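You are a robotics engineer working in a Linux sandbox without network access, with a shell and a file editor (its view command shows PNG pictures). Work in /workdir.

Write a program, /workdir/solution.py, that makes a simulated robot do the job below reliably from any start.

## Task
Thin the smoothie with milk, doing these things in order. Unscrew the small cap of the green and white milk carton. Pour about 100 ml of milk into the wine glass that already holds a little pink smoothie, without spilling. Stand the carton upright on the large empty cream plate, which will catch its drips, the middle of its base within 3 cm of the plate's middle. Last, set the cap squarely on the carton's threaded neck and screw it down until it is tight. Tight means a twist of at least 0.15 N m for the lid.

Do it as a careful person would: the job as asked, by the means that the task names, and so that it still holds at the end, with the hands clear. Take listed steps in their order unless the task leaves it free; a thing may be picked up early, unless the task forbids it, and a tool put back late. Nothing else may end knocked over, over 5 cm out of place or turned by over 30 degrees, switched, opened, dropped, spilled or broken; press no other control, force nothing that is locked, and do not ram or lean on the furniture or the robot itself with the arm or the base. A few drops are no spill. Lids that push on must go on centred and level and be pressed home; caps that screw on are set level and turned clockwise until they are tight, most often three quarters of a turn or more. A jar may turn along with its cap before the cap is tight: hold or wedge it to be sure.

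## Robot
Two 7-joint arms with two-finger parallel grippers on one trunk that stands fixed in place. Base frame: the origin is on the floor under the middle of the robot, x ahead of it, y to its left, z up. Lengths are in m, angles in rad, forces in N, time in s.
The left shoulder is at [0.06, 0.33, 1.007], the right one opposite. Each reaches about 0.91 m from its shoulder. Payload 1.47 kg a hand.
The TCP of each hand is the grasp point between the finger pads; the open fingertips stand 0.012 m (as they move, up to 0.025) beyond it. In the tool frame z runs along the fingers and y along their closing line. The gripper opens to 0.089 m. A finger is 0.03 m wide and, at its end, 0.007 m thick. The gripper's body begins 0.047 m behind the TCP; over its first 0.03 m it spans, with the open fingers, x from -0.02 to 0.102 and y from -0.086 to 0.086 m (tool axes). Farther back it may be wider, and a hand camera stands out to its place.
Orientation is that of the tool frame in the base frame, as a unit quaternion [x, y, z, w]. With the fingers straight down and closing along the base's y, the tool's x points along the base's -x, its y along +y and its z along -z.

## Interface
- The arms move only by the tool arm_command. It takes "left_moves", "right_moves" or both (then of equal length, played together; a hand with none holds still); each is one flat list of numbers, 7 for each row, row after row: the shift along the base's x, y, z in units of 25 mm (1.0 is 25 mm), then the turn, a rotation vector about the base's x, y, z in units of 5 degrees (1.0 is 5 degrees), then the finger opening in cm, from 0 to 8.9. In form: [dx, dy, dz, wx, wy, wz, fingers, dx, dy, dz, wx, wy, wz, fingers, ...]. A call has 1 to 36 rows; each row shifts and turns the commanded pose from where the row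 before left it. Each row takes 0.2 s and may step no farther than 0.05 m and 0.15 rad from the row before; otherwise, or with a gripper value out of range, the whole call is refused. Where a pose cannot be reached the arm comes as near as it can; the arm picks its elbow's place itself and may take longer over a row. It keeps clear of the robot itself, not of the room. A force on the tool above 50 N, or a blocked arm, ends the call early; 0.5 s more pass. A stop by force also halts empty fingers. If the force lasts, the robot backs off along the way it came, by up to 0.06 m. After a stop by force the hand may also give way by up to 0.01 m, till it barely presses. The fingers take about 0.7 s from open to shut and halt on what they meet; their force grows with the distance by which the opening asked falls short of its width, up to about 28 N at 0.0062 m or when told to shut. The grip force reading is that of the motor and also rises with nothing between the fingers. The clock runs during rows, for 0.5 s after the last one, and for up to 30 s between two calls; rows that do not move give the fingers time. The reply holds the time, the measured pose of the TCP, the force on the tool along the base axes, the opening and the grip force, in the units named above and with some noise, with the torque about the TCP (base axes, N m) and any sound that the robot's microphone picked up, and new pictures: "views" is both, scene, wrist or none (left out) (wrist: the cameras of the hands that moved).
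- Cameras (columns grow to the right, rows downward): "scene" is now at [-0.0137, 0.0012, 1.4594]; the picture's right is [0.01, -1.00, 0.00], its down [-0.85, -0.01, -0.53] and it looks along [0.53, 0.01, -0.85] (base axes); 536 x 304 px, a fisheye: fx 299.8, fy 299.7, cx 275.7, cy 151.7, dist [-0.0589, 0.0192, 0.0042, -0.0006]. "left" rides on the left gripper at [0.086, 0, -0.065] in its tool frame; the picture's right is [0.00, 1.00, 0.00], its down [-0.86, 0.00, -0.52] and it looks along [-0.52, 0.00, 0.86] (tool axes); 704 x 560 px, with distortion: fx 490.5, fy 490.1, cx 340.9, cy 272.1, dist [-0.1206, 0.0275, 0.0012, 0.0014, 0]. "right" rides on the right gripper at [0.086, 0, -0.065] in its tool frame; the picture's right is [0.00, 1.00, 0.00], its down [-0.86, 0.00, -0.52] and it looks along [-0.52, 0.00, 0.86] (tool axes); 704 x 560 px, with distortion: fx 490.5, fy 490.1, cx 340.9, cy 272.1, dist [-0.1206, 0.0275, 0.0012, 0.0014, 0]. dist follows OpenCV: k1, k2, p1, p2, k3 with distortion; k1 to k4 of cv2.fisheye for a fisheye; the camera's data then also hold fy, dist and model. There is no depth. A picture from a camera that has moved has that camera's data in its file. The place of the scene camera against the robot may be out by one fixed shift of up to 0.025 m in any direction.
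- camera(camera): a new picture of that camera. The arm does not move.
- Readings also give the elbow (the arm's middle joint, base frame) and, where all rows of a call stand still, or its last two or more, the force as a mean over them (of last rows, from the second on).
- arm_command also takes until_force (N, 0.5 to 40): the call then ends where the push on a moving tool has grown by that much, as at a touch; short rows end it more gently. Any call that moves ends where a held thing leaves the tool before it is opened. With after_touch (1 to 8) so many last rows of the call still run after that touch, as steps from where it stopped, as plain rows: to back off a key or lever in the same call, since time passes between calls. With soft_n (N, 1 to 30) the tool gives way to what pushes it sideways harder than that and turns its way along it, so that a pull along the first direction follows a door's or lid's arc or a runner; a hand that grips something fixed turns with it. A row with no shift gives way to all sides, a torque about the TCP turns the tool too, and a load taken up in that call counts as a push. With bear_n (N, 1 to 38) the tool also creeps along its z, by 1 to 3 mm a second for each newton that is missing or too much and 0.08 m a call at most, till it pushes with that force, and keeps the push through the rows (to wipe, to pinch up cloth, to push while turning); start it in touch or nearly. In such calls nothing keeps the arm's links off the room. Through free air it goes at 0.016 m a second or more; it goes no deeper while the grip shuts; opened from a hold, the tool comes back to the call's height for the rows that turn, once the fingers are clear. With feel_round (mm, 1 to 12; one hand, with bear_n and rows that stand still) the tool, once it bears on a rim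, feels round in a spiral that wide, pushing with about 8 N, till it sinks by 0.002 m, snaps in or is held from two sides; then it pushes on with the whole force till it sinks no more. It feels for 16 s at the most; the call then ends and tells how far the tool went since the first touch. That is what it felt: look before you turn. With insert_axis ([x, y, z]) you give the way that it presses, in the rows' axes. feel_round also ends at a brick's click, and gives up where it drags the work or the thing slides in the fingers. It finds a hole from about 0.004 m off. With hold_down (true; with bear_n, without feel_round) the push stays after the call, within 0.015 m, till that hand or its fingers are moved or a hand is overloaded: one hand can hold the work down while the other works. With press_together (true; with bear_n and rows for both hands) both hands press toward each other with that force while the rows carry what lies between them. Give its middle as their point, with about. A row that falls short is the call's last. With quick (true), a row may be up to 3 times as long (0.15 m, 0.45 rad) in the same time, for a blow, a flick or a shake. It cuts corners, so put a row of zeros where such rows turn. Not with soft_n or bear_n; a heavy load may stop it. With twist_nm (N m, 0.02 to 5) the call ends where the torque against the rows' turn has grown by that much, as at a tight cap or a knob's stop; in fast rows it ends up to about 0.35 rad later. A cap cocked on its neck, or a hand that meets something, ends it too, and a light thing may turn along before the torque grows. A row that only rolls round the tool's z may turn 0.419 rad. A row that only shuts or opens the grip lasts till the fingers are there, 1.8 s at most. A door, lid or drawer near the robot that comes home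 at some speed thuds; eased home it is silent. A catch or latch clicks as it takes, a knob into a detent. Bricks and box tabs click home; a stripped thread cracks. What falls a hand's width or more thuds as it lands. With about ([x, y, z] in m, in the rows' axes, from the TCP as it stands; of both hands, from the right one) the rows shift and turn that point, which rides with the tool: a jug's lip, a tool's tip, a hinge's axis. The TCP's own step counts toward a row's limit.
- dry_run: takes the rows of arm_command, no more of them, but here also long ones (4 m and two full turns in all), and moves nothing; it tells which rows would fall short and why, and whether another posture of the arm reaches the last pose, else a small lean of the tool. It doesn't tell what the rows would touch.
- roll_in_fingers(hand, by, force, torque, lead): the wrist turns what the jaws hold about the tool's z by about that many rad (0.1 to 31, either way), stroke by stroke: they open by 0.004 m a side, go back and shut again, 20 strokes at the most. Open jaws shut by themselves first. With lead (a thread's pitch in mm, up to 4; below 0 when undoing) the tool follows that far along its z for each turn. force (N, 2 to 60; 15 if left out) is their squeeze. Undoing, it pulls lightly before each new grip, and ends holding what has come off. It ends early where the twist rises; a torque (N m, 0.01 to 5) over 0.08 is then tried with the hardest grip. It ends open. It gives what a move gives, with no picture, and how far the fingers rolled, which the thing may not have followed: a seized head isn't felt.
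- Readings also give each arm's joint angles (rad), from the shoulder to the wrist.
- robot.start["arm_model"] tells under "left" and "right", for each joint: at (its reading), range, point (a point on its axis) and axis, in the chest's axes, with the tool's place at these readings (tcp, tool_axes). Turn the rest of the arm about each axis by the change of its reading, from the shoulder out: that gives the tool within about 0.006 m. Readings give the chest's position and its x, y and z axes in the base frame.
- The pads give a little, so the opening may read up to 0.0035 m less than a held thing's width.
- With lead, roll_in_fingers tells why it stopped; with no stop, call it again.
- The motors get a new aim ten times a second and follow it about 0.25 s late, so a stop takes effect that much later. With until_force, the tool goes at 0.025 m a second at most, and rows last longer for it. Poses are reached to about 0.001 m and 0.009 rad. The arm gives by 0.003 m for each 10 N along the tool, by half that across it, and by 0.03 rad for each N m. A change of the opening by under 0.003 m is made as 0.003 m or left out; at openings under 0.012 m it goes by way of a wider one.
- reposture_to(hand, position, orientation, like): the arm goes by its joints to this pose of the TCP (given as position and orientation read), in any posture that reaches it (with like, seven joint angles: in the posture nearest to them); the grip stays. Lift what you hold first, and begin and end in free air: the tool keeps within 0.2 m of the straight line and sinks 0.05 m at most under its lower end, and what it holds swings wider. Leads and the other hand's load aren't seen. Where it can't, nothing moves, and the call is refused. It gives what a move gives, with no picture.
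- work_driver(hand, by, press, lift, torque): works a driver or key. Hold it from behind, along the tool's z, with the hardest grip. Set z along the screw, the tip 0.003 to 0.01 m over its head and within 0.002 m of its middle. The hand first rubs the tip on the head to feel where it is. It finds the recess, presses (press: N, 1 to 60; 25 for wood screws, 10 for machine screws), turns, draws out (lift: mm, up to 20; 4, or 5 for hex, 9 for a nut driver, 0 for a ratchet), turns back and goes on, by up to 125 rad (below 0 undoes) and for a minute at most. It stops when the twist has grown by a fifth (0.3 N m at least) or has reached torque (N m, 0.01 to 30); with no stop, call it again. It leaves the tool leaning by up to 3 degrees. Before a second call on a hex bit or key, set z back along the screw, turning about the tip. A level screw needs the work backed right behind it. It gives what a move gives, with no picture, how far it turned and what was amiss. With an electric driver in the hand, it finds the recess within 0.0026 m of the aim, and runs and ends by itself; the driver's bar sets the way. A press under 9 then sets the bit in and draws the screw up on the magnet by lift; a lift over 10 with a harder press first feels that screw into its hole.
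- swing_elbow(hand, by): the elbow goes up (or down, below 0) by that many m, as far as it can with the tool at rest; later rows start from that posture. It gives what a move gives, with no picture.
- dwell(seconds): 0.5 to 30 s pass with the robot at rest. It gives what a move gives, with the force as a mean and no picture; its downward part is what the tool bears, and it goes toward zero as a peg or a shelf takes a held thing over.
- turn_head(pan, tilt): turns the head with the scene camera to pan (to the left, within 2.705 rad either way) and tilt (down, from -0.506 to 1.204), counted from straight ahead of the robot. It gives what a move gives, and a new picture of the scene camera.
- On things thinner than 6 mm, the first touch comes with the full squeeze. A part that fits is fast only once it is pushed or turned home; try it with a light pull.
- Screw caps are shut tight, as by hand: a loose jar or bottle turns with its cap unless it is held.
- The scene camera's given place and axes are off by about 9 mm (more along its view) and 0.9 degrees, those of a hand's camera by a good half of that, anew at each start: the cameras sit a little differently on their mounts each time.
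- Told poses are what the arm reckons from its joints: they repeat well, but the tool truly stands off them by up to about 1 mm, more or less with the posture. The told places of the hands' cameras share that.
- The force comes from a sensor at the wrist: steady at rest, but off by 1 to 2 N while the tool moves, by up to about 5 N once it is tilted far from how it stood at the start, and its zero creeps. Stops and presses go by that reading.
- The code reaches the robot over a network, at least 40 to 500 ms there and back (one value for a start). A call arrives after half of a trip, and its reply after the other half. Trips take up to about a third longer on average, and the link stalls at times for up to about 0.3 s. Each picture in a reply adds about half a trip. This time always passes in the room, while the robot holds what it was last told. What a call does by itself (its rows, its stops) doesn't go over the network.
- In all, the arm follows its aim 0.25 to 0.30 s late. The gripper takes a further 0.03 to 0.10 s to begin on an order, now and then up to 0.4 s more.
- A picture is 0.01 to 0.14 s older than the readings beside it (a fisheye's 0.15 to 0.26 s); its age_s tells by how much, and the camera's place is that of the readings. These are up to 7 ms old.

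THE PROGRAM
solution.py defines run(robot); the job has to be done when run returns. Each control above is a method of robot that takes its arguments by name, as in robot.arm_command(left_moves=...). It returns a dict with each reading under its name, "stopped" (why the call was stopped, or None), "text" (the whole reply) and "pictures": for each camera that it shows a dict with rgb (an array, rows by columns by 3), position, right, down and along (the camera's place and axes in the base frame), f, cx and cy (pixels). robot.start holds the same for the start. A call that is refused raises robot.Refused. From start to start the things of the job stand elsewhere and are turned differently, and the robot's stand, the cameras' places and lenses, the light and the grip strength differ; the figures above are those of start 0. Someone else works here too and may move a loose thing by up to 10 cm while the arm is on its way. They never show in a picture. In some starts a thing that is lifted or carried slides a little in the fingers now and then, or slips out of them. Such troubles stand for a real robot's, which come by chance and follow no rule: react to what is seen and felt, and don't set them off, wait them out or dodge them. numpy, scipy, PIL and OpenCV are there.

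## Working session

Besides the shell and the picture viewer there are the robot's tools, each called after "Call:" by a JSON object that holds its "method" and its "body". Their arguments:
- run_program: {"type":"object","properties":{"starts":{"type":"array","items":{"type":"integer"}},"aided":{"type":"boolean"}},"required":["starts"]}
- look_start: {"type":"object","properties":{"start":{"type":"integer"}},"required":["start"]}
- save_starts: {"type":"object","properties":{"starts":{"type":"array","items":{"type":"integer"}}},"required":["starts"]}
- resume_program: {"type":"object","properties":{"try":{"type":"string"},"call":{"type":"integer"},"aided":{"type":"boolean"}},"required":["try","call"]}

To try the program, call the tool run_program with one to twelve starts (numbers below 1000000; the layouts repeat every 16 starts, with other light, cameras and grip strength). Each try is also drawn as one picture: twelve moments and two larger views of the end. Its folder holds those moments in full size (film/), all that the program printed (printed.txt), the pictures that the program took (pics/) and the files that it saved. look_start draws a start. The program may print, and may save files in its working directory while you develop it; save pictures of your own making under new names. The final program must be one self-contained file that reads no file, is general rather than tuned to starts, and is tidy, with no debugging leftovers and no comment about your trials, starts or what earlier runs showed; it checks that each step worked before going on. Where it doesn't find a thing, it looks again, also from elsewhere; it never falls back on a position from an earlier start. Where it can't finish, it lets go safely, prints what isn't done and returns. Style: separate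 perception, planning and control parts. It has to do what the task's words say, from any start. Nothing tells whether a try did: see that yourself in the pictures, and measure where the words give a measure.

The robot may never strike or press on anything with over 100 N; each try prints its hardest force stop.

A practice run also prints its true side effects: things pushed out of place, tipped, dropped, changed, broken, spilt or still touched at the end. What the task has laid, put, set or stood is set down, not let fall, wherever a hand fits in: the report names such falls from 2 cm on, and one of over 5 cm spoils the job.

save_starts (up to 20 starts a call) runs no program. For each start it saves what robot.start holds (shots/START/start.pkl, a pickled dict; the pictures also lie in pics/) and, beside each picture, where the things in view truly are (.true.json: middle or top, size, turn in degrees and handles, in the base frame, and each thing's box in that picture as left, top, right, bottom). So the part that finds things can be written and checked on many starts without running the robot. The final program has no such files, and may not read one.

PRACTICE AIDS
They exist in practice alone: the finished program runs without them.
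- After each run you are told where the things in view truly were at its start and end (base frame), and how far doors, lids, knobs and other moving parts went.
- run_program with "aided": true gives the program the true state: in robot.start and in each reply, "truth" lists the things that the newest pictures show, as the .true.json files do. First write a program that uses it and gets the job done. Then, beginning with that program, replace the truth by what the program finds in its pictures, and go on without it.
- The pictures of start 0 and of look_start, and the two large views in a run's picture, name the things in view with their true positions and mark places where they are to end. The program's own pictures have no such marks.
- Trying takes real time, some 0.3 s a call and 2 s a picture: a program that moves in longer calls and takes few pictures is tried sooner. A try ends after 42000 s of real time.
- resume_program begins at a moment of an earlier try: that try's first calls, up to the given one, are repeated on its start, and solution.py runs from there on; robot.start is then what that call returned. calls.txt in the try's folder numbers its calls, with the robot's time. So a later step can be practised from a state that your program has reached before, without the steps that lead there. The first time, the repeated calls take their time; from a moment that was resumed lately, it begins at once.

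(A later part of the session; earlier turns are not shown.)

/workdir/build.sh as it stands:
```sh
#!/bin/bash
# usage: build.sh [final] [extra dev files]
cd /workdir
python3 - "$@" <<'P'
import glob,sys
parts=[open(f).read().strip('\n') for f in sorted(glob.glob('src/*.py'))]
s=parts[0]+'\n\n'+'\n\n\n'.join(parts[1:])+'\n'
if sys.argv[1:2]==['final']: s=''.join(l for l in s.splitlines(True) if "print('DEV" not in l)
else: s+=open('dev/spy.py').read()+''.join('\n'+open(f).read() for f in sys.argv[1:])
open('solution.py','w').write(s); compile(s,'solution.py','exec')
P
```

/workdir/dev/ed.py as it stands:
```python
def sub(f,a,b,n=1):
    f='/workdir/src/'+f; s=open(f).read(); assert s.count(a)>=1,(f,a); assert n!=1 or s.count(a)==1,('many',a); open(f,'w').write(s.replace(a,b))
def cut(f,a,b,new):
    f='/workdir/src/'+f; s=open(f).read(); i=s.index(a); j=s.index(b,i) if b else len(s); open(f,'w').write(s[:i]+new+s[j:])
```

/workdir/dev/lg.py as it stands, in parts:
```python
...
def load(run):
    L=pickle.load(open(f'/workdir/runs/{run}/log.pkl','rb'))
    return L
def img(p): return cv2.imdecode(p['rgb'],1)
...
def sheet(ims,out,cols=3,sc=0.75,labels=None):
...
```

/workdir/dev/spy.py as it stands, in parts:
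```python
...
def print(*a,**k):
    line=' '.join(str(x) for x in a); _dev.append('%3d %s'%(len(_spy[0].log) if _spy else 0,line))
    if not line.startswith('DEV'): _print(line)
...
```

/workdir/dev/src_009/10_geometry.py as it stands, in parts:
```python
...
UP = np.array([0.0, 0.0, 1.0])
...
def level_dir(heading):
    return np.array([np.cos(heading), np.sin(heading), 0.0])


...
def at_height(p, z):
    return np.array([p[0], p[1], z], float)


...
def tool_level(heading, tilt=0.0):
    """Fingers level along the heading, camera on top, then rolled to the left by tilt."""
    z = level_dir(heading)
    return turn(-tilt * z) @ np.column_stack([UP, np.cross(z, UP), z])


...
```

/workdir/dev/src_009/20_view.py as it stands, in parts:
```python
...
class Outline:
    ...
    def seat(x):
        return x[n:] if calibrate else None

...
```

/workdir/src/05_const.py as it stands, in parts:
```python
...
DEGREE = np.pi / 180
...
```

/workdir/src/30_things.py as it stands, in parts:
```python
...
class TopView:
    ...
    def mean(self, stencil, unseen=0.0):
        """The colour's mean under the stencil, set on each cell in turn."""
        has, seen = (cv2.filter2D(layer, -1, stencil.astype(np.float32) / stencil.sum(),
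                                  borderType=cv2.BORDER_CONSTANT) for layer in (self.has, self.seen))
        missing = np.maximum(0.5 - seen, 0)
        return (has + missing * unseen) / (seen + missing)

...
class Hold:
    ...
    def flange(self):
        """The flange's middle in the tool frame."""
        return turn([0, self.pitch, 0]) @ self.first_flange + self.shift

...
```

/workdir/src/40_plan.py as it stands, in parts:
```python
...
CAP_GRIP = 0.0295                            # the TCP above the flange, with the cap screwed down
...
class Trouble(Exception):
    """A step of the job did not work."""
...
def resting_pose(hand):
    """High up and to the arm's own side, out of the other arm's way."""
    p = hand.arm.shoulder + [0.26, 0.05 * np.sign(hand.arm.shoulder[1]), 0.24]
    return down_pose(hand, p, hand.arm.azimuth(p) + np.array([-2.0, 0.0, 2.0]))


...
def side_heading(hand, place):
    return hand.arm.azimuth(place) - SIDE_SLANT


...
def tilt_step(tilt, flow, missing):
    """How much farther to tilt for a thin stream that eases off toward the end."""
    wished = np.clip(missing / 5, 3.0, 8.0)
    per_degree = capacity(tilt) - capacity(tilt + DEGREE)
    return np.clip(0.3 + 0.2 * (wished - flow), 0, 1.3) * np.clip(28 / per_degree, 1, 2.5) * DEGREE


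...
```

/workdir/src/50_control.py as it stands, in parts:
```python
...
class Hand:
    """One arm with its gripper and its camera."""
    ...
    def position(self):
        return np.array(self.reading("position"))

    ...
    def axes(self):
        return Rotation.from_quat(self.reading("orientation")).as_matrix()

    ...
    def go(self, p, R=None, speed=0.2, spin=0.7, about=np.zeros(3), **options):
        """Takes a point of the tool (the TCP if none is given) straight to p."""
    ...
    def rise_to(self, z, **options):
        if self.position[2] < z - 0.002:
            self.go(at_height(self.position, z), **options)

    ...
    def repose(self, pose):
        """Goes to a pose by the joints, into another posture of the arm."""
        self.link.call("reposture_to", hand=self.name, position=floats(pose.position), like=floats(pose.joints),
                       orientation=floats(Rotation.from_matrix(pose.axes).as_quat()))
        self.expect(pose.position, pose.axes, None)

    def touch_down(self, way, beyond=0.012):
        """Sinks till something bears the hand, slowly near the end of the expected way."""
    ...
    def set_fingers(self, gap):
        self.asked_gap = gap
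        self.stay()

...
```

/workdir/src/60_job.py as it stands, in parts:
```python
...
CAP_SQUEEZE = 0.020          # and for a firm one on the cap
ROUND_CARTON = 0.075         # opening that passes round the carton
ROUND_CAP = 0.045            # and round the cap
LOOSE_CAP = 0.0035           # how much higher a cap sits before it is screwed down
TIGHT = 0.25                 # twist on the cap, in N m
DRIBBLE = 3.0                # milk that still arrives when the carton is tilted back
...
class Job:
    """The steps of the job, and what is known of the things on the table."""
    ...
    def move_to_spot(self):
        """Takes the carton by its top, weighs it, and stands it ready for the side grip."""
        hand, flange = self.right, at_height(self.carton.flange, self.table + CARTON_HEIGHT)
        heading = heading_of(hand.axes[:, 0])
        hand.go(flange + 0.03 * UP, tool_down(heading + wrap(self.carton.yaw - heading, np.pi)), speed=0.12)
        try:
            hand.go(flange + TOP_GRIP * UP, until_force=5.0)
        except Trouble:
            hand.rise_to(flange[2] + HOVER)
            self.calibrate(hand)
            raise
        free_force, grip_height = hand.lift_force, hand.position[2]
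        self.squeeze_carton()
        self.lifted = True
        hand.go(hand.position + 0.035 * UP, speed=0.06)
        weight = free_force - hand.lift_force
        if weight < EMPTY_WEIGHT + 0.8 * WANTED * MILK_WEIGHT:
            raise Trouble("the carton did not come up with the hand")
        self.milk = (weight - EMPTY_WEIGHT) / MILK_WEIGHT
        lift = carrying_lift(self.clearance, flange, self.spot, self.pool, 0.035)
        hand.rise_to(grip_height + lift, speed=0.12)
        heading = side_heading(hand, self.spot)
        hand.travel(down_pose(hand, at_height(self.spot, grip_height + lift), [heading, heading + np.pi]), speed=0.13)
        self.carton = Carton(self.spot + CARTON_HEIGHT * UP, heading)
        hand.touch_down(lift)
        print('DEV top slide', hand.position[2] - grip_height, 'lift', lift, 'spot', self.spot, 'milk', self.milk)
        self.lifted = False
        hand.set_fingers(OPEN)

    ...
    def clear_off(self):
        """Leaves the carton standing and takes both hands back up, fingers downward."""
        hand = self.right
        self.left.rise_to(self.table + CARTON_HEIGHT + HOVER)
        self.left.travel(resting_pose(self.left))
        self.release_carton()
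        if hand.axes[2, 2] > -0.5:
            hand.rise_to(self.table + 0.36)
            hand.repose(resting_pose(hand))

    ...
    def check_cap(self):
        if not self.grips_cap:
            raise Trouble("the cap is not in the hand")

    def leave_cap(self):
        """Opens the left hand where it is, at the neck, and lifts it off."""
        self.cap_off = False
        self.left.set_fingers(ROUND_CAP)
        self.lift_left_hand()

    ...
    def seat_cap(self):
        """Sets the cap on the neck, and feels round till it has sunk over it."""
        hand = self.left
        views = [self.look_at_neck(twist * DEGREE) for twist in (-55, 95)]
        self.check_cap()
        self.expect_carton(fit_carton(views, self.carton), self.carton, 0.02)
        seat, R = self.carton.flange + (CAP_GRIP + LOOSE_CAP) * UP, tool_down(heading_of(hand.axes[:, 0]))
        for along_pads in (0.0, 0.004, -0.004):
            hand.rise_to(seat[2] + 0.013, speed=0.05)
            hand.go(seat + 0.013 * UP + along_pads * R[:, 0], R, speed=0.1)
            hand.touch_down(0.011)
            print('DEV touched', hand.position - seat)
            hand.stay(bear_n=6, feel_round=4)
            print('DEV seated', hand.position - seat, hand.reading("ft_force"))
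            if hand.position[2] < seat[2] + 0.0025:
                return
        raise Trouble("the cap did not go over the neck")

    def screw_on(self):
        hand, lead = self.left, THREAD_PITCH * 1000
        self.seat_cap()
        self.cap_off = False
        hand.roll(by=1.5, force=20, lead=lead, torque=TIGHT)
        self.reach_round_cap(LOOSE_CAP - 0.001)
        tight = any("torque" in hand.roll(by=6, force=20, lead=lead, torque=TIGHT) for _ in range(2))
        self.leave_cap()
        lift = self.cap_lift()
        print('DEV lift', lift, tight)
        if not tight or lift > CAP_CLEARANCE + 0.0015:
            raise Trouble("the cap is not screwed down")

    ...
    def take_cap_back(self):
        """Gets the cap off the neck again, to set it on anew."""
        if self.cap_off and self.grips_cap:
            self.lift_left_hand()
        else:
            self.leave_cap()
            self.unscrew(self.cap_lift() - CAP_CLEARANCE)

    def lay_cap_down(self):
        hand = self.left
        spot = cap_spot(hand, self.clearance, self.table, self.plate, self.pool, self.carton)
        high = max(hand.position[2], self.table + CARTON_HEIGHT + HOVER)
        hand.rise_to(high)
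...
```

```bash
cd /workdir/dev; python3 dv.py 013; echo; cat ../runs/013_start37/dev.txt | tail -32
```

```text
32 top+0 milk361 z-0.3/-0.5 down-1 @50:weight 4.100 poured103 down6 @114:weight 2.800 tch(-0.1) seat(0.4,0.7,-0.1) lift2.8
33 top+0 milk332 z-0.5/-0.5 down-0 @50:weight 3.300 poured109 down6 @120:weight 2.300 @124:hold(-2, -2, 0) tch(-1.2) seat(1.2,-0.0,-1.1) lift2.5
34 top+4 milk391 z-0.3/-0.5 down-1 @50:weight 4.400 poured99 down6 @116:weight 3.200 tch(4.2) seat(5.3,1.6,0.4) lift3.0
35 top+0 milk371 z-1.5/-0.7 down-1 @50:weight 4.100 @52:hold(2, 1, 1) @54:hold(0, 0, -1) poured102 down4 @114:weight 2.900 @116:hold(2, 4, 2) @118:hold(0, 1, -1) tch(-1.6) seat(-0.3,1.3,-2.1) lift3.8
36 @9:Trying again: the right hand did not get to its place (stopped in row  top+1 milk282 z-0.0/0.1 down0 @62:weight 3.300 poured104 down7 @127:weight 1.700 @129:hold(0, 0, 2) tch(-0.8) seat(0.4,0.4,-0.9) lift3.3
37 top+1 milk371 z0.7/0.6 @44:hold(-2, -1, 1) down1 @50:weight 4.000 @52:hold(1, 0, 1) poured107 @100:hold(-11, -3, 0) @106:hold(-17, -4, 4) @106:The carton slid in the fingers; it is gripped anew. down3 @112:weight 2.700 @114:hold(1, 1, 1) down7 @125:weight 3.000 @129:hold(-1, 0, 0) @135:Trying again: the left hand felt nothing under it. @142:Trying again: the left hand felt nothing under it. @149:Trying again: the left hand felt nothing under it. @156:Stopped: the left hand felt nothing under it. Not done: screw the cap  @161:Not all could be set down: the left hand did not get to its place (sto
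38 top+0 milk371 z-0.2/-0.3 down-0 @50:weight 4.200 poured106 down6 @118:weight 3.000 tch(-0.8) seat(0.2,0.1,-1.1) lift2.9
39 top+1 milk322 z-0.5/-1.6 down-2 @50:weight 3.500 @52:hold(1, 1, 2) @54:hold(-1, 1, 0) poured117 down5 @115:weight 1.600 @117:hold(0, 1, 2) @119:hold(-1, 0, 0) tch(-0.5) seat(0.1,-0.2,-0.6) lift3.2
40 top+0 milk351 z-0.1/0.1 down0 @50:weight 4.100 poured93 down6 @110:weight 3.300 @112:hold(2, 1, 1) @114:hold(0, 0, 0) tch(-0.1) seat(-0.1,-0.6,-0.1) lift2.7
45 top+0 milk312 z0.3/0.1 down0 @50:weight 3.500 poured121 down7 @114:weight 2.000 tch(3.9) seat(-0.9,-3.5,-0.4) lift3.0
46 top+0 milk371 z-0.0/-0.3 down0 @50:weight 3.700 poured101 down6 @120:weight 2.600 tch(3.6) seat(-0.6,-4.7,-0.5) lift3.2
47 top+6 milk262 z-0.3/-0.5 glass moved 0.016 down-0 @49:weight 3.300 @57:hold(-15, 0, 0) @59:hold(-19, 0, 1) @59:Trying again: the carton slid in the fingers. down2 @68:weight 3.400 @70:hold(1, 1, 1) @76:hold(-60, 0, 0)LOST @76:The carton slid in the fingers; it is gripped anew. down-3 @82:weight 3.400 @84:hold(2, 3, 1) @86:hold(0, 3, 0) poured99 down6 @142:weight 2.500 @144:hold(0, 1, 1) tch(3.1) seat(-5.6,-2.6,-0.8) lift2.8

 77 DEV pour 163.7 tilt 93.1 seen -3 flow 0.0 True
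 79 DEV pour 165.2 tilt 94.4 seen 19 flow 13.9 True
 81 DEV pour 166.8 tilt 94.4 seen 29 flow 7.3 True
 83 DEV pour 168.1 tilt 94.8 seen 49 flow 16.8 True
 85 DEV pour 169.3 tilt 94.8 seen 71 flow 17.3 True
 87 DEV pour 170.6 tilt 94.8 seen 74 flow 1.7 True
 89 DEV pour 171.9 tilt 95.9 seen 82 flow 6.8 True
 91 DEV pour 173.2 tilt 95.9 seen 91 flow 6.9 True
 93 DEV pour 174.5 tilt 95.9 seen 100 flow 7.5 True
 96 DEV poured 107.16483049068103
100 DEV hold [-0.0106 -0.     -0.0028] 0.008 
104 DEV plate [0.4985 0.0559 0.7768] moved 0.007
105 DEV to plate: lift 0.06 slant 3.0
106 DEV hold [-0.017  -0.0002 -0.0035] 0.065 
106 The carton slid in the fingers; it is gripped anew.
108 DEV hold [-0.0169 -0.0002 -0.0035] 0.065 
110 DEV set down [ 0.4787 -0.1254  0.7631]
112 DEV weight 2.700
114 DEV hold [ 0.0014 -0.0002  0.0014] 0.017 
116 DEV hold [ 0.0003 -0.0001  0.0014] 0.000 
118 DEV hold [ 0.0003 -0.0001  0.0014] 0.000 
122 DEV hold [ 0.0002 -0.0002  0.0014] -0.000 
123 DEV set down [0.4983 0.0556 0.7667]
125 DEV weight 3.000
127 DEV hold [0.0002 0.0001 0.0005] 0.014 
129 DEV hold [-0.0007 -0.0001  0.0005] -0.002 
135 Trying again: the left hand felt nothing under it.
142 Trying again: the left hand felt nothing under it.
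149 Trying again: the left hand felt nothing under it.
156 Stopped: the left hand felt nothing under it. Not done: screw the cap down, check the carton with the hands clear.
161 Not all could be set down: the left hand did not get to its place (stopped in row 5 (right hand): the force on the tool passed its limit at 83 N (the readings are from after the stop) (hand on the other arm); the commanded pose is now the measured one).
161 DEV wall 4712
```

View /workdir/runs/013_start37/film.png

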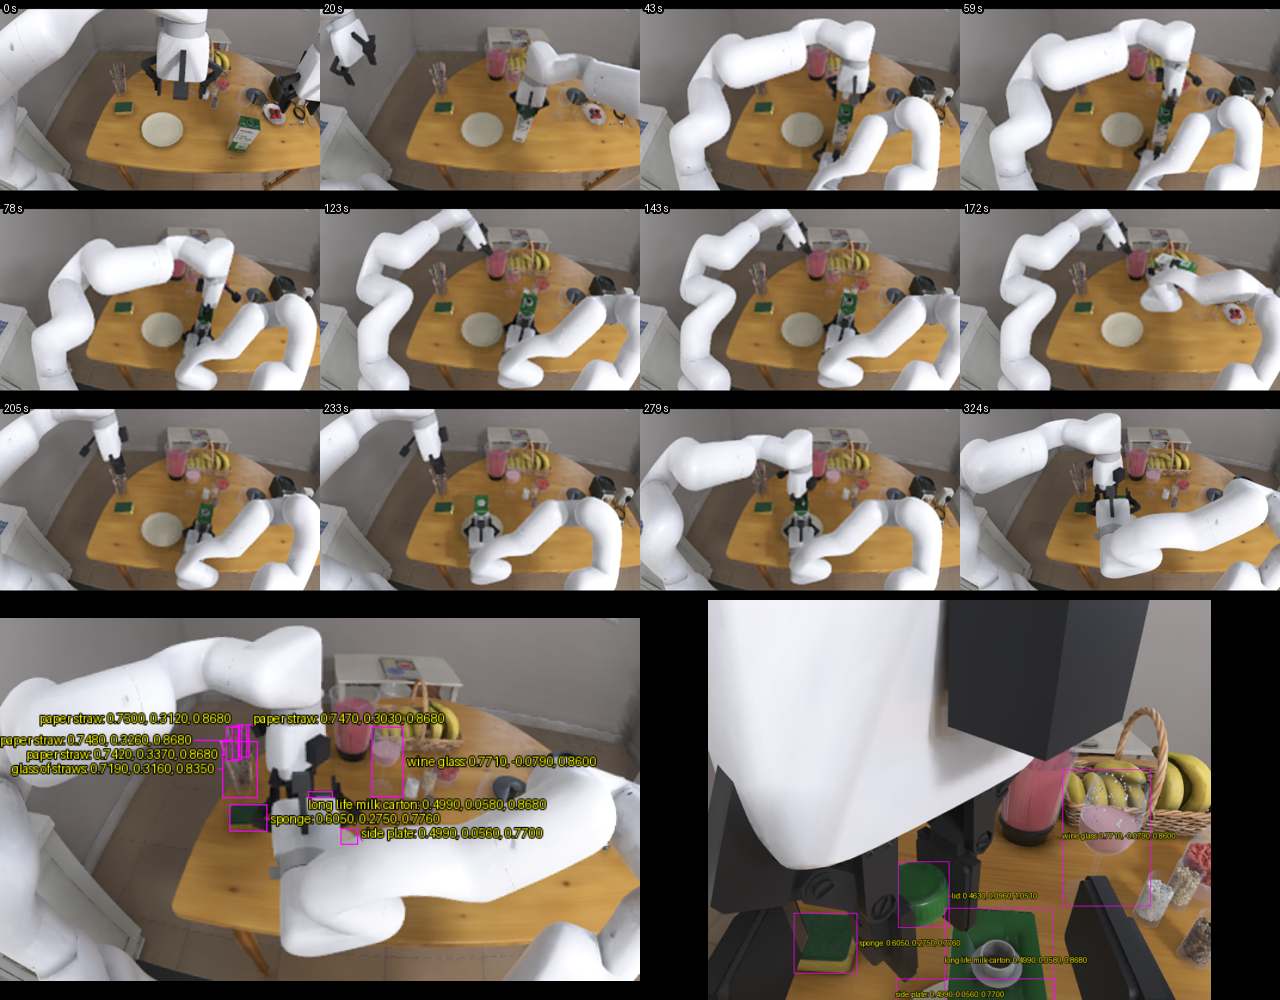

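```bash
cd /workdir/dev; cat calls.py; python3 calls.py 013_start37 128 161 left | cut -c1-260
```

```text
import sys
from lg import *
L=load(sys.argv[1]); a=int(sys.argv[2]) if len(sys.argv)>2 else 0; b=int(sys.argv[3]) if len(sys.argv)>3 else 10**9
h=sys.argv[4] if len(sys.argv)>4 else 'right'
for i,e in list(enumerate(L))[a:b]:
    r=e['reply']
    if h+'_position' in r: print(i,e['call'][:7],e['tag'][-44:],r['time_s'],r[h+'_position'],r[h+'_ft_force'],r[h+'_finger_gap'],r[h+'_grasp_force'],r[h+'_joint angles'],(r['stopped'] or '')[:60] if 'stopped' in r else '')
    else: print(i,e['call'],e['tag'],e['kw'].get('camera'),e['text'][:200])
128 camera stand_on_plate/grip_again/locate_in_hand/follow_carton right 
129 arm_com screw_on/seat_cap/look_at_neck 248.8 [0.4998, 0.0549, 1.044] [-0.3, -0.7, 0.3] 0.0267 27.4 [0.67, 0.134, -0.12, 1.658, 0.017, 1.349, -0.969] 
130 camera screw_on/seat_cap/look_at_neck left 
131 arm_com screw_on/seat_cap/look_at_neck 254.1 [0.4981, 0.0551, 1.0439] [-0.3, -0.4, 0.1] 0.0267 27.9 [0.855, 0.133, -0.321, 1.667, 0.047, 1.346, 1.62] 
132 camera screw_on/seat_cap/look_at_neck left 
133 arm_com screw_on/seat_cap 256.2 [0.4977, 0.0565, 1.006] [-0.2, -0.7, 0.3] 0.0267 28.0 [0.852, 0.141, -0.314, 1.765, 0.044, 1.244, 1.625] 
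134 arm_com screw_on/seat_cap 260.8 [0.4979, 0.0565, 0.9834] [0.3, -0.1, -0.1] 0.0267 27.9 [0.848, 0.155, -0.311, 1.813, 0.047, 1.185, 1.623] 
135 arm_com take_cap_back/lift_left_hand 262.3 [0.4977, 0.0566, 1.0456] [-0.3, -0.4, -0.4] 0.0267 28.0 [0.84, 0.136, -0.304, 1.658, 0.038, 1.36, 1.63] 
136 arm_com screw_on/seat_cap/look_at_neck 267.2 [0.4981, 0.056, 1.045] [0.3, -0.2, -0.3] 0.0264 27.5 [0.661, 0.129, -0.106, 1.662, 0.005, 1.351, -0.962] 
137 camera screw_on/seat_cap/look_at_neck left 
138 arm_com screw_on/seat_cap/look_at_neck 272.4 [0.4975, 0.0558, 1.0459] [0.0, -0.5, -0.1] 0.0264 28.4 [0.857, 0.134, -0.319, 1.662, 0.037, 1.354, 1.625] 
139 camera screw_on/seat_cap/look_at_neck left 
140 arm_com screw_on/seat_cap 274.6 [0.4987, 0.0571, 1.0059] [-0.2, -0.1, -0.1] 0.0264 28.1 [0.848, 0.138, -0.314, 1.77, 0.045, 1.236, 1.614] 
141 arm_com screw_on/seat_cap 279.1 [0.4989, 0.057, 0.9834] [-0.7, -0.5, 0.4] 0.0264 27.5 [0.845, 0.15, -0.309, 1.82, 0.051, 1.175, 1.611] 
142 arm_com take_cap_back/lift_left_hand 280.6 [0.4987, 0.0576, 1.045] [0.2, -0.3, -0.3] 0.0264 27.8 [0.836, 0.129, -0.304, 1.669, 0.04, 1.344, 1.618] 
143 arm_com screw_on/seat_cap/look_at_neck 285.6 [0.499, 0.0548, 1.0448] [-0.1, -0.5, -0.1] 0.0264 27.9 [0.663, 0.129, -0.11, 1.663, 0.012, 1.346, -0.96] 
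144 camera screw_on/seat_cap/look_at_neck left 
145 arm_com screw_on/seat_cap/look_at_neck 290.8 [0.4989, 0.0573, 1.0444] [-0.1, -0.1, 0.1] 0.0264 27.8 [0.862, 0.134, -0.332, 1.665, 0.047, 1.349, 1.625] 
146 camera screw_on/seat_cap/look_at_neck left 
147 arm_com screw_on/seat_cap 292.8 [0.4983, 0.0563, 1.0065] [-0.3, -0.6, -0.2] 0.0264 28.0 [0.86, 0.138, -0.321, 1.772, 0.042, 1.234, 1.627] 
148 arm_com screw_on/seat_cap 297.3 [0.4985, 0.0566, 0.9838] [-0.2, -0.5, -0.2] 0.0264 27.8 [0.857, 0.148, -0.318, 1.822, 0.047, 1.173, 1.625] 
149 arm_com take_cap_back/lift_left_hand 298.8 [0.4982, 0.0569, 1.0453] [-0.3, -0.5, -0.3] 0.0264 28.4 [0.848, 0.127, -0.311, 1.67, 0.037, 1.344, 1.632] 
150 arm_com screw_on/seat_cap/look_at_neck 303.7 [0.4988, 0.0565, 1.0452] [0.1, -0.4, -0.2] 0.0264 27.9 [0.668, 0.129, -0.119, 1.663, 0.014, 1.347, -0.974] 
151 camera screw_on/seat_cap/look_at_neck left 
152 arm_com screw_on/seat_cap/look_at_neck 309.0 [0.4984, 0.0566, 1.0446] [0.1, -0.4, -0.3] 0.0264 27.8 [0.859, 0.133, -0.326, 1.665, 0.047, 1.349, 1.627] 
153 camera screw_on/seat_cap/look_at_neck left 
154 arm_com screw_on/seat_cap 310.9 [0.4983, 0.0564, 1.0057] [0.1, 0.2, -0.3] 0.0264 27.9 [0.853, 0.145, -0.318, 1.761, 0.045, 1.246, 1.627] 
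155 arm_com screw_on/seat_cap 315.4 [0.4982, 0.0555, 0.9844] [0.1, -0.3, -0.2] 0.0264 27.8 [0.852, 0.157, -0.312, 1.806, 0.049, 1.19, 1.627] 
156 arm_com let_go/lift_left_hand 317.0 [0.4985, 0.0562, 1.0437] [-0.1, -0.3, -0.2] 0.0264 27.7 [0.843, 0.14, -0.307, 1.658, 0.04, 1.356, 1.632] 
157 arm_com let_go/release_carton 318.3 [0.4985, 0.0561, 1.0439] [-0.1, -0.4, -0.1] 0.0264 27.5 [0.843, 0.14, -0.307, 1.658, 0.04, 1.356, 1.632] 
158 arm_com let_go/release_carton 319.8 [0.4985, 0.0561, 1.0438] [0.1, -0.4, -0.1] 0.0264 27.9 [0.843, 0.14, -0.307, 1.658, 0.04, 1.356, 1.632] 
159 arm_com let_go/release_carton 322.2 [0.4985, 0.0561, 1.0439] [0.1, -0.6, 0.0] 0.0264 27.8 [0.843, 0.14, -0.307, 1.658, 0.04, 1.356, 1.632] 
160 arm_com let_go/lay_cap_down 323.8 [0.4622, 0.0969, 1.0548] [-0.2, 1.6, 0.7] 0.0264 28.0 [0.805, -0.051, -0.274, 1.845, -0.009, 1.342, 1.499] stopped in row 5 (right hand): the force on the tool passed 
```

```bash
cd /workdir/dev; for s in 32 33 34 35 36 38 39 40 45 46 47; do echo == $s; grep -E "DEV pour" ../runs/013_start$s/dev.txt | awk '{ if ($3=="pour") printf "%s:%s ", $6, $8; else printf "=> %.0f\n", $4}'; done; cat lg.py
```

```text
== 32
89.6:-2 90.9:-6 92.2:-9 93.5:-0 94.0:17 94.0:31 94.0:45 94.0:52 94.9:57 96.2:78 96.2:93 => 103
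== 33
90.6:-3 91.9:-7 93.2:-6 94.5:6 94.9:20 94.9:30 95.3:50 95.3:60 95.7:69 95.9:73 96.7:84 96.7:90 96.7:104 => 109
== 34
88.5:2 89.8:1 91.1:6 92.4:15 93.3:27 93.6:42 93.6:56 93.6:66 93.9:75 94.1:81 94.2:90 94.2:96 => 99
== 35
89.2:3 90.5:-3 91.8:-5 93.1:6 93.8:22 93.8:35 94.0:56 94.0:63 94.8:71 95.3:87 95.3:99 => 102
== 36
92.3:-0 93.6:-4 94.9:3 96.0:6 97.3:23 97.5:41 97.5:59 97.5:73 97.5:78 98.4:90 98.4:104 => 104
== 38
89.2:-6 90.5:-6 91.8:-11 93.1:-7 94.3:17 94.3:34 94.3:52 94.3:61 94.5:79 94.5:81 95.1:87 95.1:93 95.1:111 => 106
== 39
90.9:-4 92.2:-7 93.5:-7 94.8:-10 96.1:7 96.1:22 96.1:40 96.1:52 96.4:58 97.5:62 99.5:85 99.5:110 => 117
== 40
89.9:-2 91.2:-8 92.5:-2 93.5:10 94.0:34 94.0:50 94.0:59 94.5:71 94.5:83 94.5:96 => 93
== 45
91.3:0 92.6:-3 93.9:-4 95.2:6 95.8:22 95.8:33 96.1:45 96.3:53 97.0:64 97.2:67 98.9:87 98.9:113 => 121
== 46
89.2:0 90.5:0 91.8:-3 93.1:7 93.7:17 93.8:24 94.7:32 95.4:47 95.4:58 95.5:67 95.8:76 95.8:83 95.8:92 95.8:95 96.3:100 => 101
== 47
93.0:-5 94.3:-9 95.6:9 95.6:26 95.6:37 96.0:45 96.7:58 96.8:70 96.8:80 96.8:85 97.0:100 => 99
import pickle,sys,cv2,numpy as np
def load(run):
    L=pickle.load(open(f'/workdir/runs/{run}/log.pkl','rb'))
    return L
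def img(p): return cv2.imdecode(p['rgb'],1)
def pics(L,tag,cam=None):
    out=[]
    for e in L:
        if e['tag'].startswith(tag):
            for c,p in e['reply']['pics'].items():
                if cam in(None,c) and e['call']=='camera': q=dict(p); q['rgb']=img(p); q['tag']=e['tag']; q['cam']=c; q['reply']=e['reply']; out.append(q)
    return out
def sheet(ims,out,cols=3,sc=0.75,labels=None):
    ims=[cv2.resize(i,None,fx=sc,fy=sc,interpolation=cv2.INTER_AREA if sc<1 else cv2.INTER_CUBIC) for i in ims]
    h=max(i.shape[0] for i in ims); w=max(i.shape[1] for i in ims)
    W=np.zeros((h*((len(ims)+cols-1)//cols),w*cols,3),np.uint8)
    for k,i in enumerate(ims):
        i=np.ascontiguousarray(i)
        if labels: cv2.putText(i,labels[k],(3,14),0,0.45,(255,255,0),1)
        W[(k//cols)*h:(k//cols)*h+i.shape[0],(k%cols)*w:(k%cols)*w+i.shape[1]]=i
    cv2.imwrite(out,W[...,::-1])
if __name__=='__main__':
    L=load(sys.argv[1]); P=[p for t in sys.argv[4:] for p in pics(L,t)]
    sheet([p['rgb'] for p in P],'/workdir/v/a.png',int(sys.argv[2]),float(sys.argv[3]),[p['tag'] for p in P])
```

```bash
cd /workdir/dev; cat > t12.py <<'E'
import sys
from lg import *
L=load(sys.argv[1]); ims=[];lab=[]
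t=0
for i,e in enumerate(L):
    r=e['reply']; t=r.get('time_s',t)
    if e['call']=='camera' and 'left' in r['pics'] and i>int(sys.argv[2]):
        ims.append(img(r['pics']['left'])[280:560,190:500]); lab.append('%d %s %s'%(i,t,e['tag'].split('/')[-1][:10]))
k=np.unique(np.linspace(0,len(ims)-1,int(sys.argv[3])).round().astype(int))
sheet([ims[j] for j in k],'/workdir/v/a.png',6,0.66,[lab[j] for j in k])
E
python3 t12.py 013_start37 38 24; python3 calls.py 013_start37 30 128 left | grep -v camera | awk '{print $1,$3,$4,$5,$6,$7,$11,$12}' | sed -n 1,18p
```

```text
30 open_carton/feel_top 66.7 [0.4742, -0.1159, 1.0375] 0.0452 0.1
31 open_carton/feel_top 68.2 [0.4731, -0.1252, 0.998] 0.0452 0.1
32 open_carton/feel_top 72.3 [0.4736, -0.1253, 0.9748] 0.0452 0.1
33 open_carton/feel_top 73.9 [0.4726, -0.1256, 0.975] 0.0452 0.1
34 open_carton/unscrew/reach_round_cap 74.8 [0.4727, -0.1256, 0.9749] 0.0452 0.1
35 open_carton/unscrew/reach_round_cap 76.1 [0.4735, -0.1248, 0.9832] 0.0452 0.1
36 open_carton/unscrew 78.0 [0.4738, -0.125, 0.9828] 0.0271 27.2
37 open_carton/unscrew 108.9 [0.474, -0.1243, 0.9911] 0.0271 27.8
38 open_carton/unscrew 110.6 [0.4741, -0.1238, 1.0214] 0.0271 27.9
39 open_carton/unscrew/lift_left_hand 111.8 [0.4741, -0.1237, 1.0376] 0.0271 27.6
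40 pour/watch_glass 114.5 [0.7191, 0.0545, 1.0799] 0.0267 27.7
42 pour/lift_carton 117.2 [0.719, 0.0549, 1.08] 0.0267 27.9
44 pour/set_down/_f 122.6 [0.719, 0.0549, 1.0801] 0.0267 28.7
46 pour/set_down/set_down 129.0 [0.719, 0.0549, 1.0801] 0.0267 27.6
47 pour/set_down/set_down 130.3 [0.719, 0.0549, 1.0801] 0.0267 28.2
48 pour/set_down/set_down 131.4 [0.7189, 0.0549, 1.0801] 0.0267 27.9
49 pour/set_down/_f 136.2 [0.7189, 0.0549, 1.0801] 0.0267 27.9
50 pour/grip_again 137.1 [0.7189, 0.0549, 1.0802] 0.0267 28.0
```

View /workdir/v/a.png

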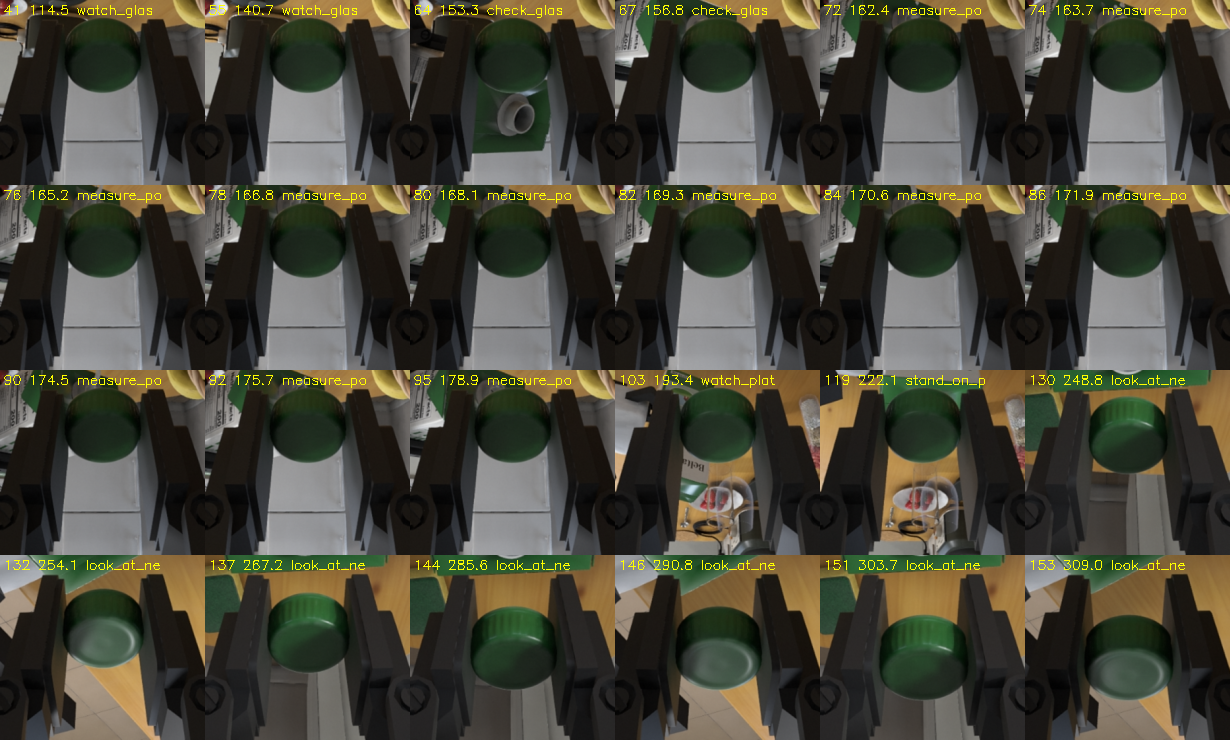

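```bash
cd /workdir/dev; cat > t13.py <<'E'
import sys,glob,os
from lg import *
def low(rgb):
    r,g,b=[cv2.GaussianBlur(rgb[...,k].astype(np.float32),(0,0),1)+4 for k in range(3)]
    m=((g>1.15*r)&(g>1.08*b))[:,335:355].mean(1)>0.5
    v=g[:,335:355].mean(1)
    j=350
    while j<555 and m[j:j+3].any(): j+=1
    return j
for d in sorted(glob.glob('/workdir/runs/01[0-3]_start*')):
    L=load(os.path.basename(d)); out=[]; first=None; last=0
    for i,e in enumerate(L):
        r=e['reply']
        if e['call']=='camera' and 'left' in r['pics'] and (e['tag'].startswith(('pour','stand_on')) or 'seat_cap' in e['tag']):
            j=low(img(r['pics']['left']))
            if first is None: first=j; out.append(str(j))
            if abs(j-first-last)>2 or 'seat_cap' in e['tag']: out.append('%s%+d'%(e['tag'].split('/')[-1][:7] if 'seat' not in e['tag'] else 'N',j-first)); last=j-first
    tr='slid' if 'slid in' in open(d+'/dev.txt').read() else ''
    print(os.path.basename(d),tr,' '.join(out[:12]))
E
python3 t13.py
```

```text
010_start0 slid 410 watch_p+7 N+6 N-44
010_start12  350 check_g+100 watch_p+0 N+0 N+100
010_start14  
010_start15  
010_start17  441 N-57 N-65
010_start2  426 check_g+6 check_g+0 N-4 N-54
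010_start20  404 check_g+17 check_g+0 N-5 N+0
010_start25  448 watch_p+5 N+9 N-52
010_start27  440 N-2 N-62
010_start3  446 N-1 N-1
010_start6  446 N-1 N-61
010_start7 slid 426 N-14 N-3
011_start16 slid 455 N-1 N-67
011_start18  350 check_g+124 watch_p+0 N+0 N+59
011_start19  350 check_g+120 watch_p+0 N+0 N+6
011_start21  448 check_g+6 check_g+0 N-3 N-2
011_start22  350 N+0 N+0
011_start23  426 check_g+8 check_g+0 N-38 N+0
011_start24  431 N-2 N-1
011_start26  451 N-1 N-1
011_start28 slid 350 N+0 N+0
011_start30 slid 350 check_g+122 watch_p+0 N+0 N+0
011_start31  350 check_g+132 watch_p+13 stand_o+0 N+0 N+13
011_start41  447 N-1 N-60
012_start1 slid 433 N-1 N+0
012_start10 slid 434 check_g+7 check_g+0 N+0 N-44
012_start11  350 check_g+112 watch_p+0 N+0 N+0 N+0 N+1
012_start13  350
012_start22  350 check_g+115 watch_p+0 N+0 N+0
012_start23  426 check_g+10 check_g+0 N-39 N-1
012_start3  452 N-2 N-2
012_start31  350 check_g+123 watch_p+13 stand_o+0 N+3 N+9
012_start4  445 N-2 N-1
012_start41  443 N-1 N-61 N+3 N-56
012_start5  448 N-1 N+0
012_start8  438 N-1 N+0
013_start32  350 check_g+117 watch_p+0 N+0 N+0
013_start33  444 N-30 N+0
013_start34  434 N-1 N-64
013_start35  350 N+0 N+49
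013_start36  442 N-34 N-1
013_start37 slid 420 N+16 N+29 N+37 N+47 N-70 N-70 N-70 N-70
013_start38  434 N-1 N-1
013_start39  445 N-1 N-60
013_start40  445 N-1 N-1
013_start45  350 check_g+105 watch_p+0 stand_o+104 N+104 N+0
013_start46  350 N+0 N+0
013_start47 slid 423 N-1 N-62
```

```bash
cd /workdir/dev; cat > t14.py <<'E'
import sys,glob,os
from lg import *
ims=[];lab=[]
for d in sorted(glob.glob('/workdir/runs/01[0-3]_start*')):
    L=load(os.path.basename(d))
    N=[e for e in L if e['call']=='camera' and 'seat_cap' in e['tag']]
    W=[e for e in L if e['call']=='camera' and 'watch_glass' in e['tag']]
    if len(N)<2: continue
    a,b=[img(e['reply']['pics']['left'])[280:520,270:420] for e in (W[0],N[1])]
    ims.append(np.hstack([a,b])); lab.append(os.path.basename(d).replace('start','')+(' slid' if 'slid in' in open(d+'/dev.txt').read() else ''))
sheet(ims,'/workdir/v/a.png',8,0.6,lab)
E
python3 t14.py
```

```text
(no output)
```

View /workdir/v/a.png

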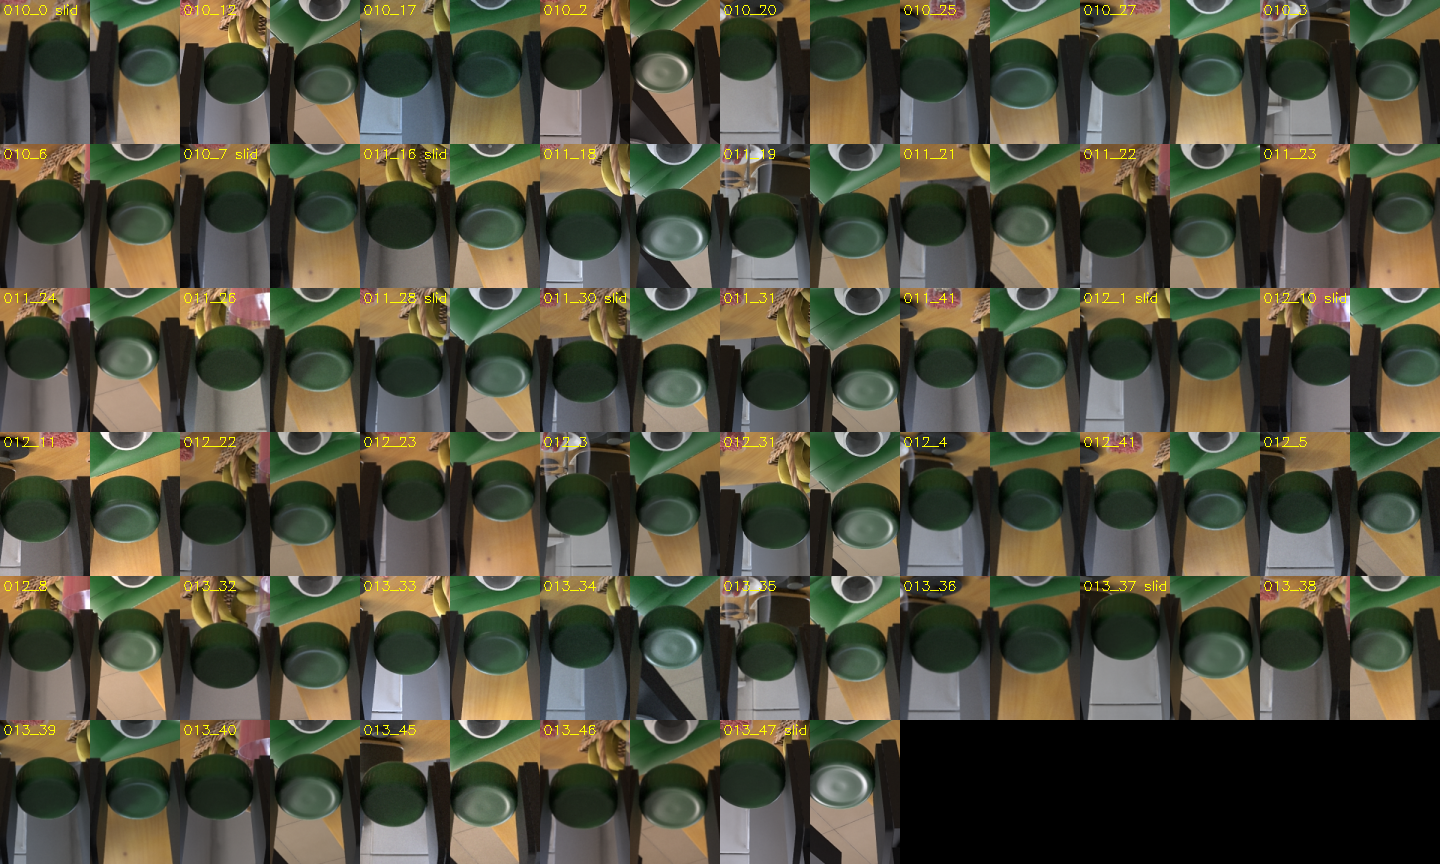

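```bash
cd /workdir/dev; cat > /tmp/e.py <<'E'
import sys; sys.path.insert(0,'/workdir/dev')
from ed import *
f='60_job.py'
sub(f,'''ROUND_CAP = 0.045            # and round the cap
''','''ROUND_CAP = 0.045            # and round the cap
GUIDING_CAP = 0.031          # opening that lets the cap slide, but not tip
''')
sub(f,'''            hand.touch_down(0.011)
            print('DEV touched', hand.position - seat)
''','''            hand.touch_down(0.011, beyond=0.017)
            print('DEV touched', hand.position - seat)
            if hand.position[2] < seat[2] - 0.006:
                self.take_cap_by_tips(seat[2])
''')
sub(f,'''    def screw_on(self):''','''    def take_cap_by_tips(self, height):
        """Lets a cap that has crept up between the pads settle on the neck, and grips it anew."""
        print("The cap slid in the fingers; it is gripped anew.")
        self.left.set_fingers(GUIDING_CAP)
        self.left.rise_to(height, speed=0.03)
        self.left.set_fingers(CAP_SQUEEZE)
        self.check_cap()

    def screw_on(self):''')
sub(f,'''            hand.rise_to(self.table + 0.36)
            hand.repose(resting_pose(hand))''','''            heading = side_heading(hand, self.spot)
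            hand.go(self.spot - 0.105 * level_dir(heading) + 0.36 * UP, tool_level(heading))
            hand.repose(resting_pose(hand))''')
sub(f,'''        if self.cap_off and self.grips_cap:
            steps = self.lift_left_hand, self.release_carton, self.lay_cap_down
        else:
            steps = self.leave_cap, self.release_carton
        for step in steps:
            try:
                step()
            except Trouble as trouble:
                print(f"Not all could be set down: {trouble}.")
''','''        has_cap = self.cap_off and self.grips_cap
        try:
            if not has_cap:
                self.leave_cap()
            self.clear_off()
            if has_cap:
                self.lay_cap_down()
        except Trouble as trouble:
            print(f"Not all could be set down: {trouble}.")
''')
sub('40_plan.py','''    return np.clip(0.3 + 0.2 * (wished - flow), 0, 1.3) * np.clip(28 / per_degree, 1, 2.5) * DEGREE
''','''    step = np.clip(0.3 + 0.2 * (wished - flow), 0, 1.3) * np.clip(28 / per_degree, 1, 2.5)
    return min(step, max(0.4, 0.5 * missing / per_degree)) * DEGREE
''')
E
python3 /tmp/e.py; cat inject.py; cat nopour.py; grep -n "def lay_cap_down" -A12 ../src/60_job.py
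```

```text
# practice only: lets the carton or the cap go at chosen moments
import os as _os
def _slip(hand,gap):
    keep=hand.asked_gap; hand.asked_gap=gap; hand.stay(); hand.asked_gap=keep; hand.stay()
_mode=[None]; _count={}
def _once(key,n=1):
    _count[key]=_count.get(key,0)+1; return _count[key]==n
_survey=Job.survey
def _s(self):
    _survey(self); P=self.plate; _mode[0]=MODES.get(min(MODES,key=lambda k:np.hypot(k[0]-P[0],k[1]-P[1])+np.hypot(k[2]-self.pool[0],k[3]-self.pool[1]))); print('MODE',_mode[0])
Job.survey=_s
MODES={(0.42,0.20,0.58,-0.14):'cap10',(0.53,0.34,0.71,-0.01):'cap25',(0.50,0.06,0.77,-0.08):'cap40',(0.46,0.35,0.81,0.04):'stage',
       (0.48,0.09,0.77,0.20):'plate',(0.43,0.22,0.76,0.18):'lift',(0.49,0.26,0.65,0.06):'aim',(0.51,0.06,0.76,-0.07):'giveup',
       (0.49,0.01,0.78,0.06):'cap20',(0.47,0.24,0.66,0.09):'loose',(0.52,0.18,0.79,0.14):'glass',(0.51,0.27,0.81,0.10):'platemoved'}
_go=Hand.go
def _g(self,p,*a,**k):
    m=_mode[0] or ''; who=_sys._getframe(1).f_code.co_name
    if m.startswith('cap') and who=='unscrew' and _once('cap'):
        _go(self,self.position+0.001*int(m[3:])*UP,speed=0.05); self.asked_gap=0.034; self.stay(); self.asked_gap=CAP_SQUEEZE; self.stay()
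    _go(self,p,*a,**k)
    if m=='lift' and who=='lift_carton' and _once('lift'): _slip(self,0.064)
Hand.go=_g
_carry=Job.carry
def _c(self,place,lift,heading=None):
    _carry(self,place,lift,heading); who=_sys._getframe(1).f_code.co_name
    if who=='stand_on_plate' and (_mode[0]=='stage' or _mode[0]=='plate' and heading is not None) and _once('carry'): _slip(self.right,0.064)
    if who=='stand_on_plate' and _mode[0]=='platemoved' and heading is not None and _once('pm'): self.plate=self.plate+[0.05,-0.06,0]
Job.carry=_c
_exp=Job.expect_carton
def _e(self,seen,aim,leeway):
    _exp(self,seen,aim,leeway)
    if _mode[0]=='aim' and _sys._getframe(1).f_code.co_name=='seat_cap' and _once('aim'): self.carton=self.carton._replace(flange=self.carton.flange+0.0075*self.left.axes[:,0])
Job.expect_carton=_e
_cg=Job.check_glass
def _k(self):
    if _mode[0]=='giveup': raise Trouble('practice')
    if _mode[0]=='glass' and _once('glass',2): self.pool=self.pool+[-0.06,0.06,0]
    _cg(self)
Job.check_glass=_k
_roll=Hand.roll
def _r(self,**k):
    if _mode[0]=='loose' and k['by']==6 and _count.setdefault('l',0)<2: _count['l']+=1; k['by']=0.2
    return _roll(self,**k)
Hand.roll=_r

_tog=Job.tilt_over_glass
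Job.tilt_over_glass=lambda self,heading,tilt,**k:_tog(self,heading,min(tilt,73*DEGREE),**k)
def _let_run(self,heading,tilt):
    self.right.stay(rows=10); self.poured=99.0; return tilt
Job.let_run=_let_run
309:    def lay_cap_down(self):
310-        hand = self.left
311-        spot = cap_spot(hand, self.clearance, self.table, self.plate, self.pool, self.carton)
312-        high = max(hand.position[2], self.table + CARTON_HEIGHT + HOVER)
313-        hand.rise_to(high)
314-        hand.travel(down_pose(hand, at_height(spot, high), hand.arm.azimuth(spot) + np.array([-1.0, 0.0, 1.0])))
315-        hand.go(spot + 0.05 * UP)
316-        hand.touch_down(0.05 - CAP_GRIP + CAP_CLEARANCE)
317-        hand.set_fingers(ROUND_CAP)
318-        hand.rise_to(high)
319-
320-    # Carrying the open carton
321-
```

```bash
cd /workdir/dev; cat > inject2.py <<'E'
# practice only: deep caps and giving up
_mode=[None]; _count={}
def _once(key,n=1):
    _count[key]=_count.get(key,0)+1; return _count[key]==n
_survey=Job.survey
def _s(self):
    _survey(self); P=self.plate; _mode[0]=MODES.get(min(MODES,key=lambda k:np.hypot(k[0]-P[0],k[1]-P[1])+np.hypot(k[2]-self.pool[0],k[3]-self.pool[1]))); print('MODE',_mode[0])
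Job.survey=_s
MODES={(0.42,0.20,0.58,-0.14):'deep9',(0.53,0.34,0.71,-0.01):'quitcap',(0.50,0.06,0.77,-0.08):'quitcap',(0.46,0.35,0.81,0.04):'quitcap',
       (0.48,0.09,0.77,0.20):'deep9',(0.43,0.22,0.76,0.18):'deep7',(0.49,0.26,0.65,0.06):'deep5',(0.51,0.06,0.76,-0.07):'giveup',
       (0.49,0.01,0.78,0.06):'quitcap',(0.47,0.24,0.66,0.09):'deep9aim',(0.52,0.18,0.79,0.14):'deep7aim',(0.51,0.27,0.81,0.10):'deep5aim'}
_go=Hand.go
def _g(self,p,*a,**k):
    m=_mode[0] or ''; who=_sys._getframe(1).f_code.co_name
    if m.startswith('deep') and who=='unscrew' and _once('cap'):
        z=self.position[2]; self.set_fingers(0.031); job=_sys._getframe(1).f_locals['self']
        _go(self,at_height(self.position,job.carton.flange[2]+CAP_GRIP+LOOSE_CAP-0.001*int(m[4])),speed=0.02); self.set_fingers(CAP_SQUEEZE)
    _go(self,p,*a,**k)
Hand.go=_g
_exp=Job.expect_carton
def _e(self,seen,aim,leeway):
    _exp(self,seen,aim,leeway)
    if _sys._getframe(1).f_code.co_name=='seat_cap':
        if _mode[0]=='quitcap': raise Trouble('practice')
        if _mode[0].endswith('aim') and _once('aim'): self.carton=self.carton._replace(flange=self.carton.flange+0.0025*self.left.axes[:,0])
Job.expect_carton=_e
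_cg=Job.check_glass
def _k(self):
    if _mode[0]=='giveup': raise Trouble('practice')
    _cg(self)
Job.check_glass=_k
_attempt=attempt
def attempt(step,recover,tries=4): return _attempt(step,recover,2 if _mode[0] in('quitcap','giveup') else tries)
E
cd ..; ./build.sh dev/nopour.py dev/inject2.py
```

```text
(no output)
```

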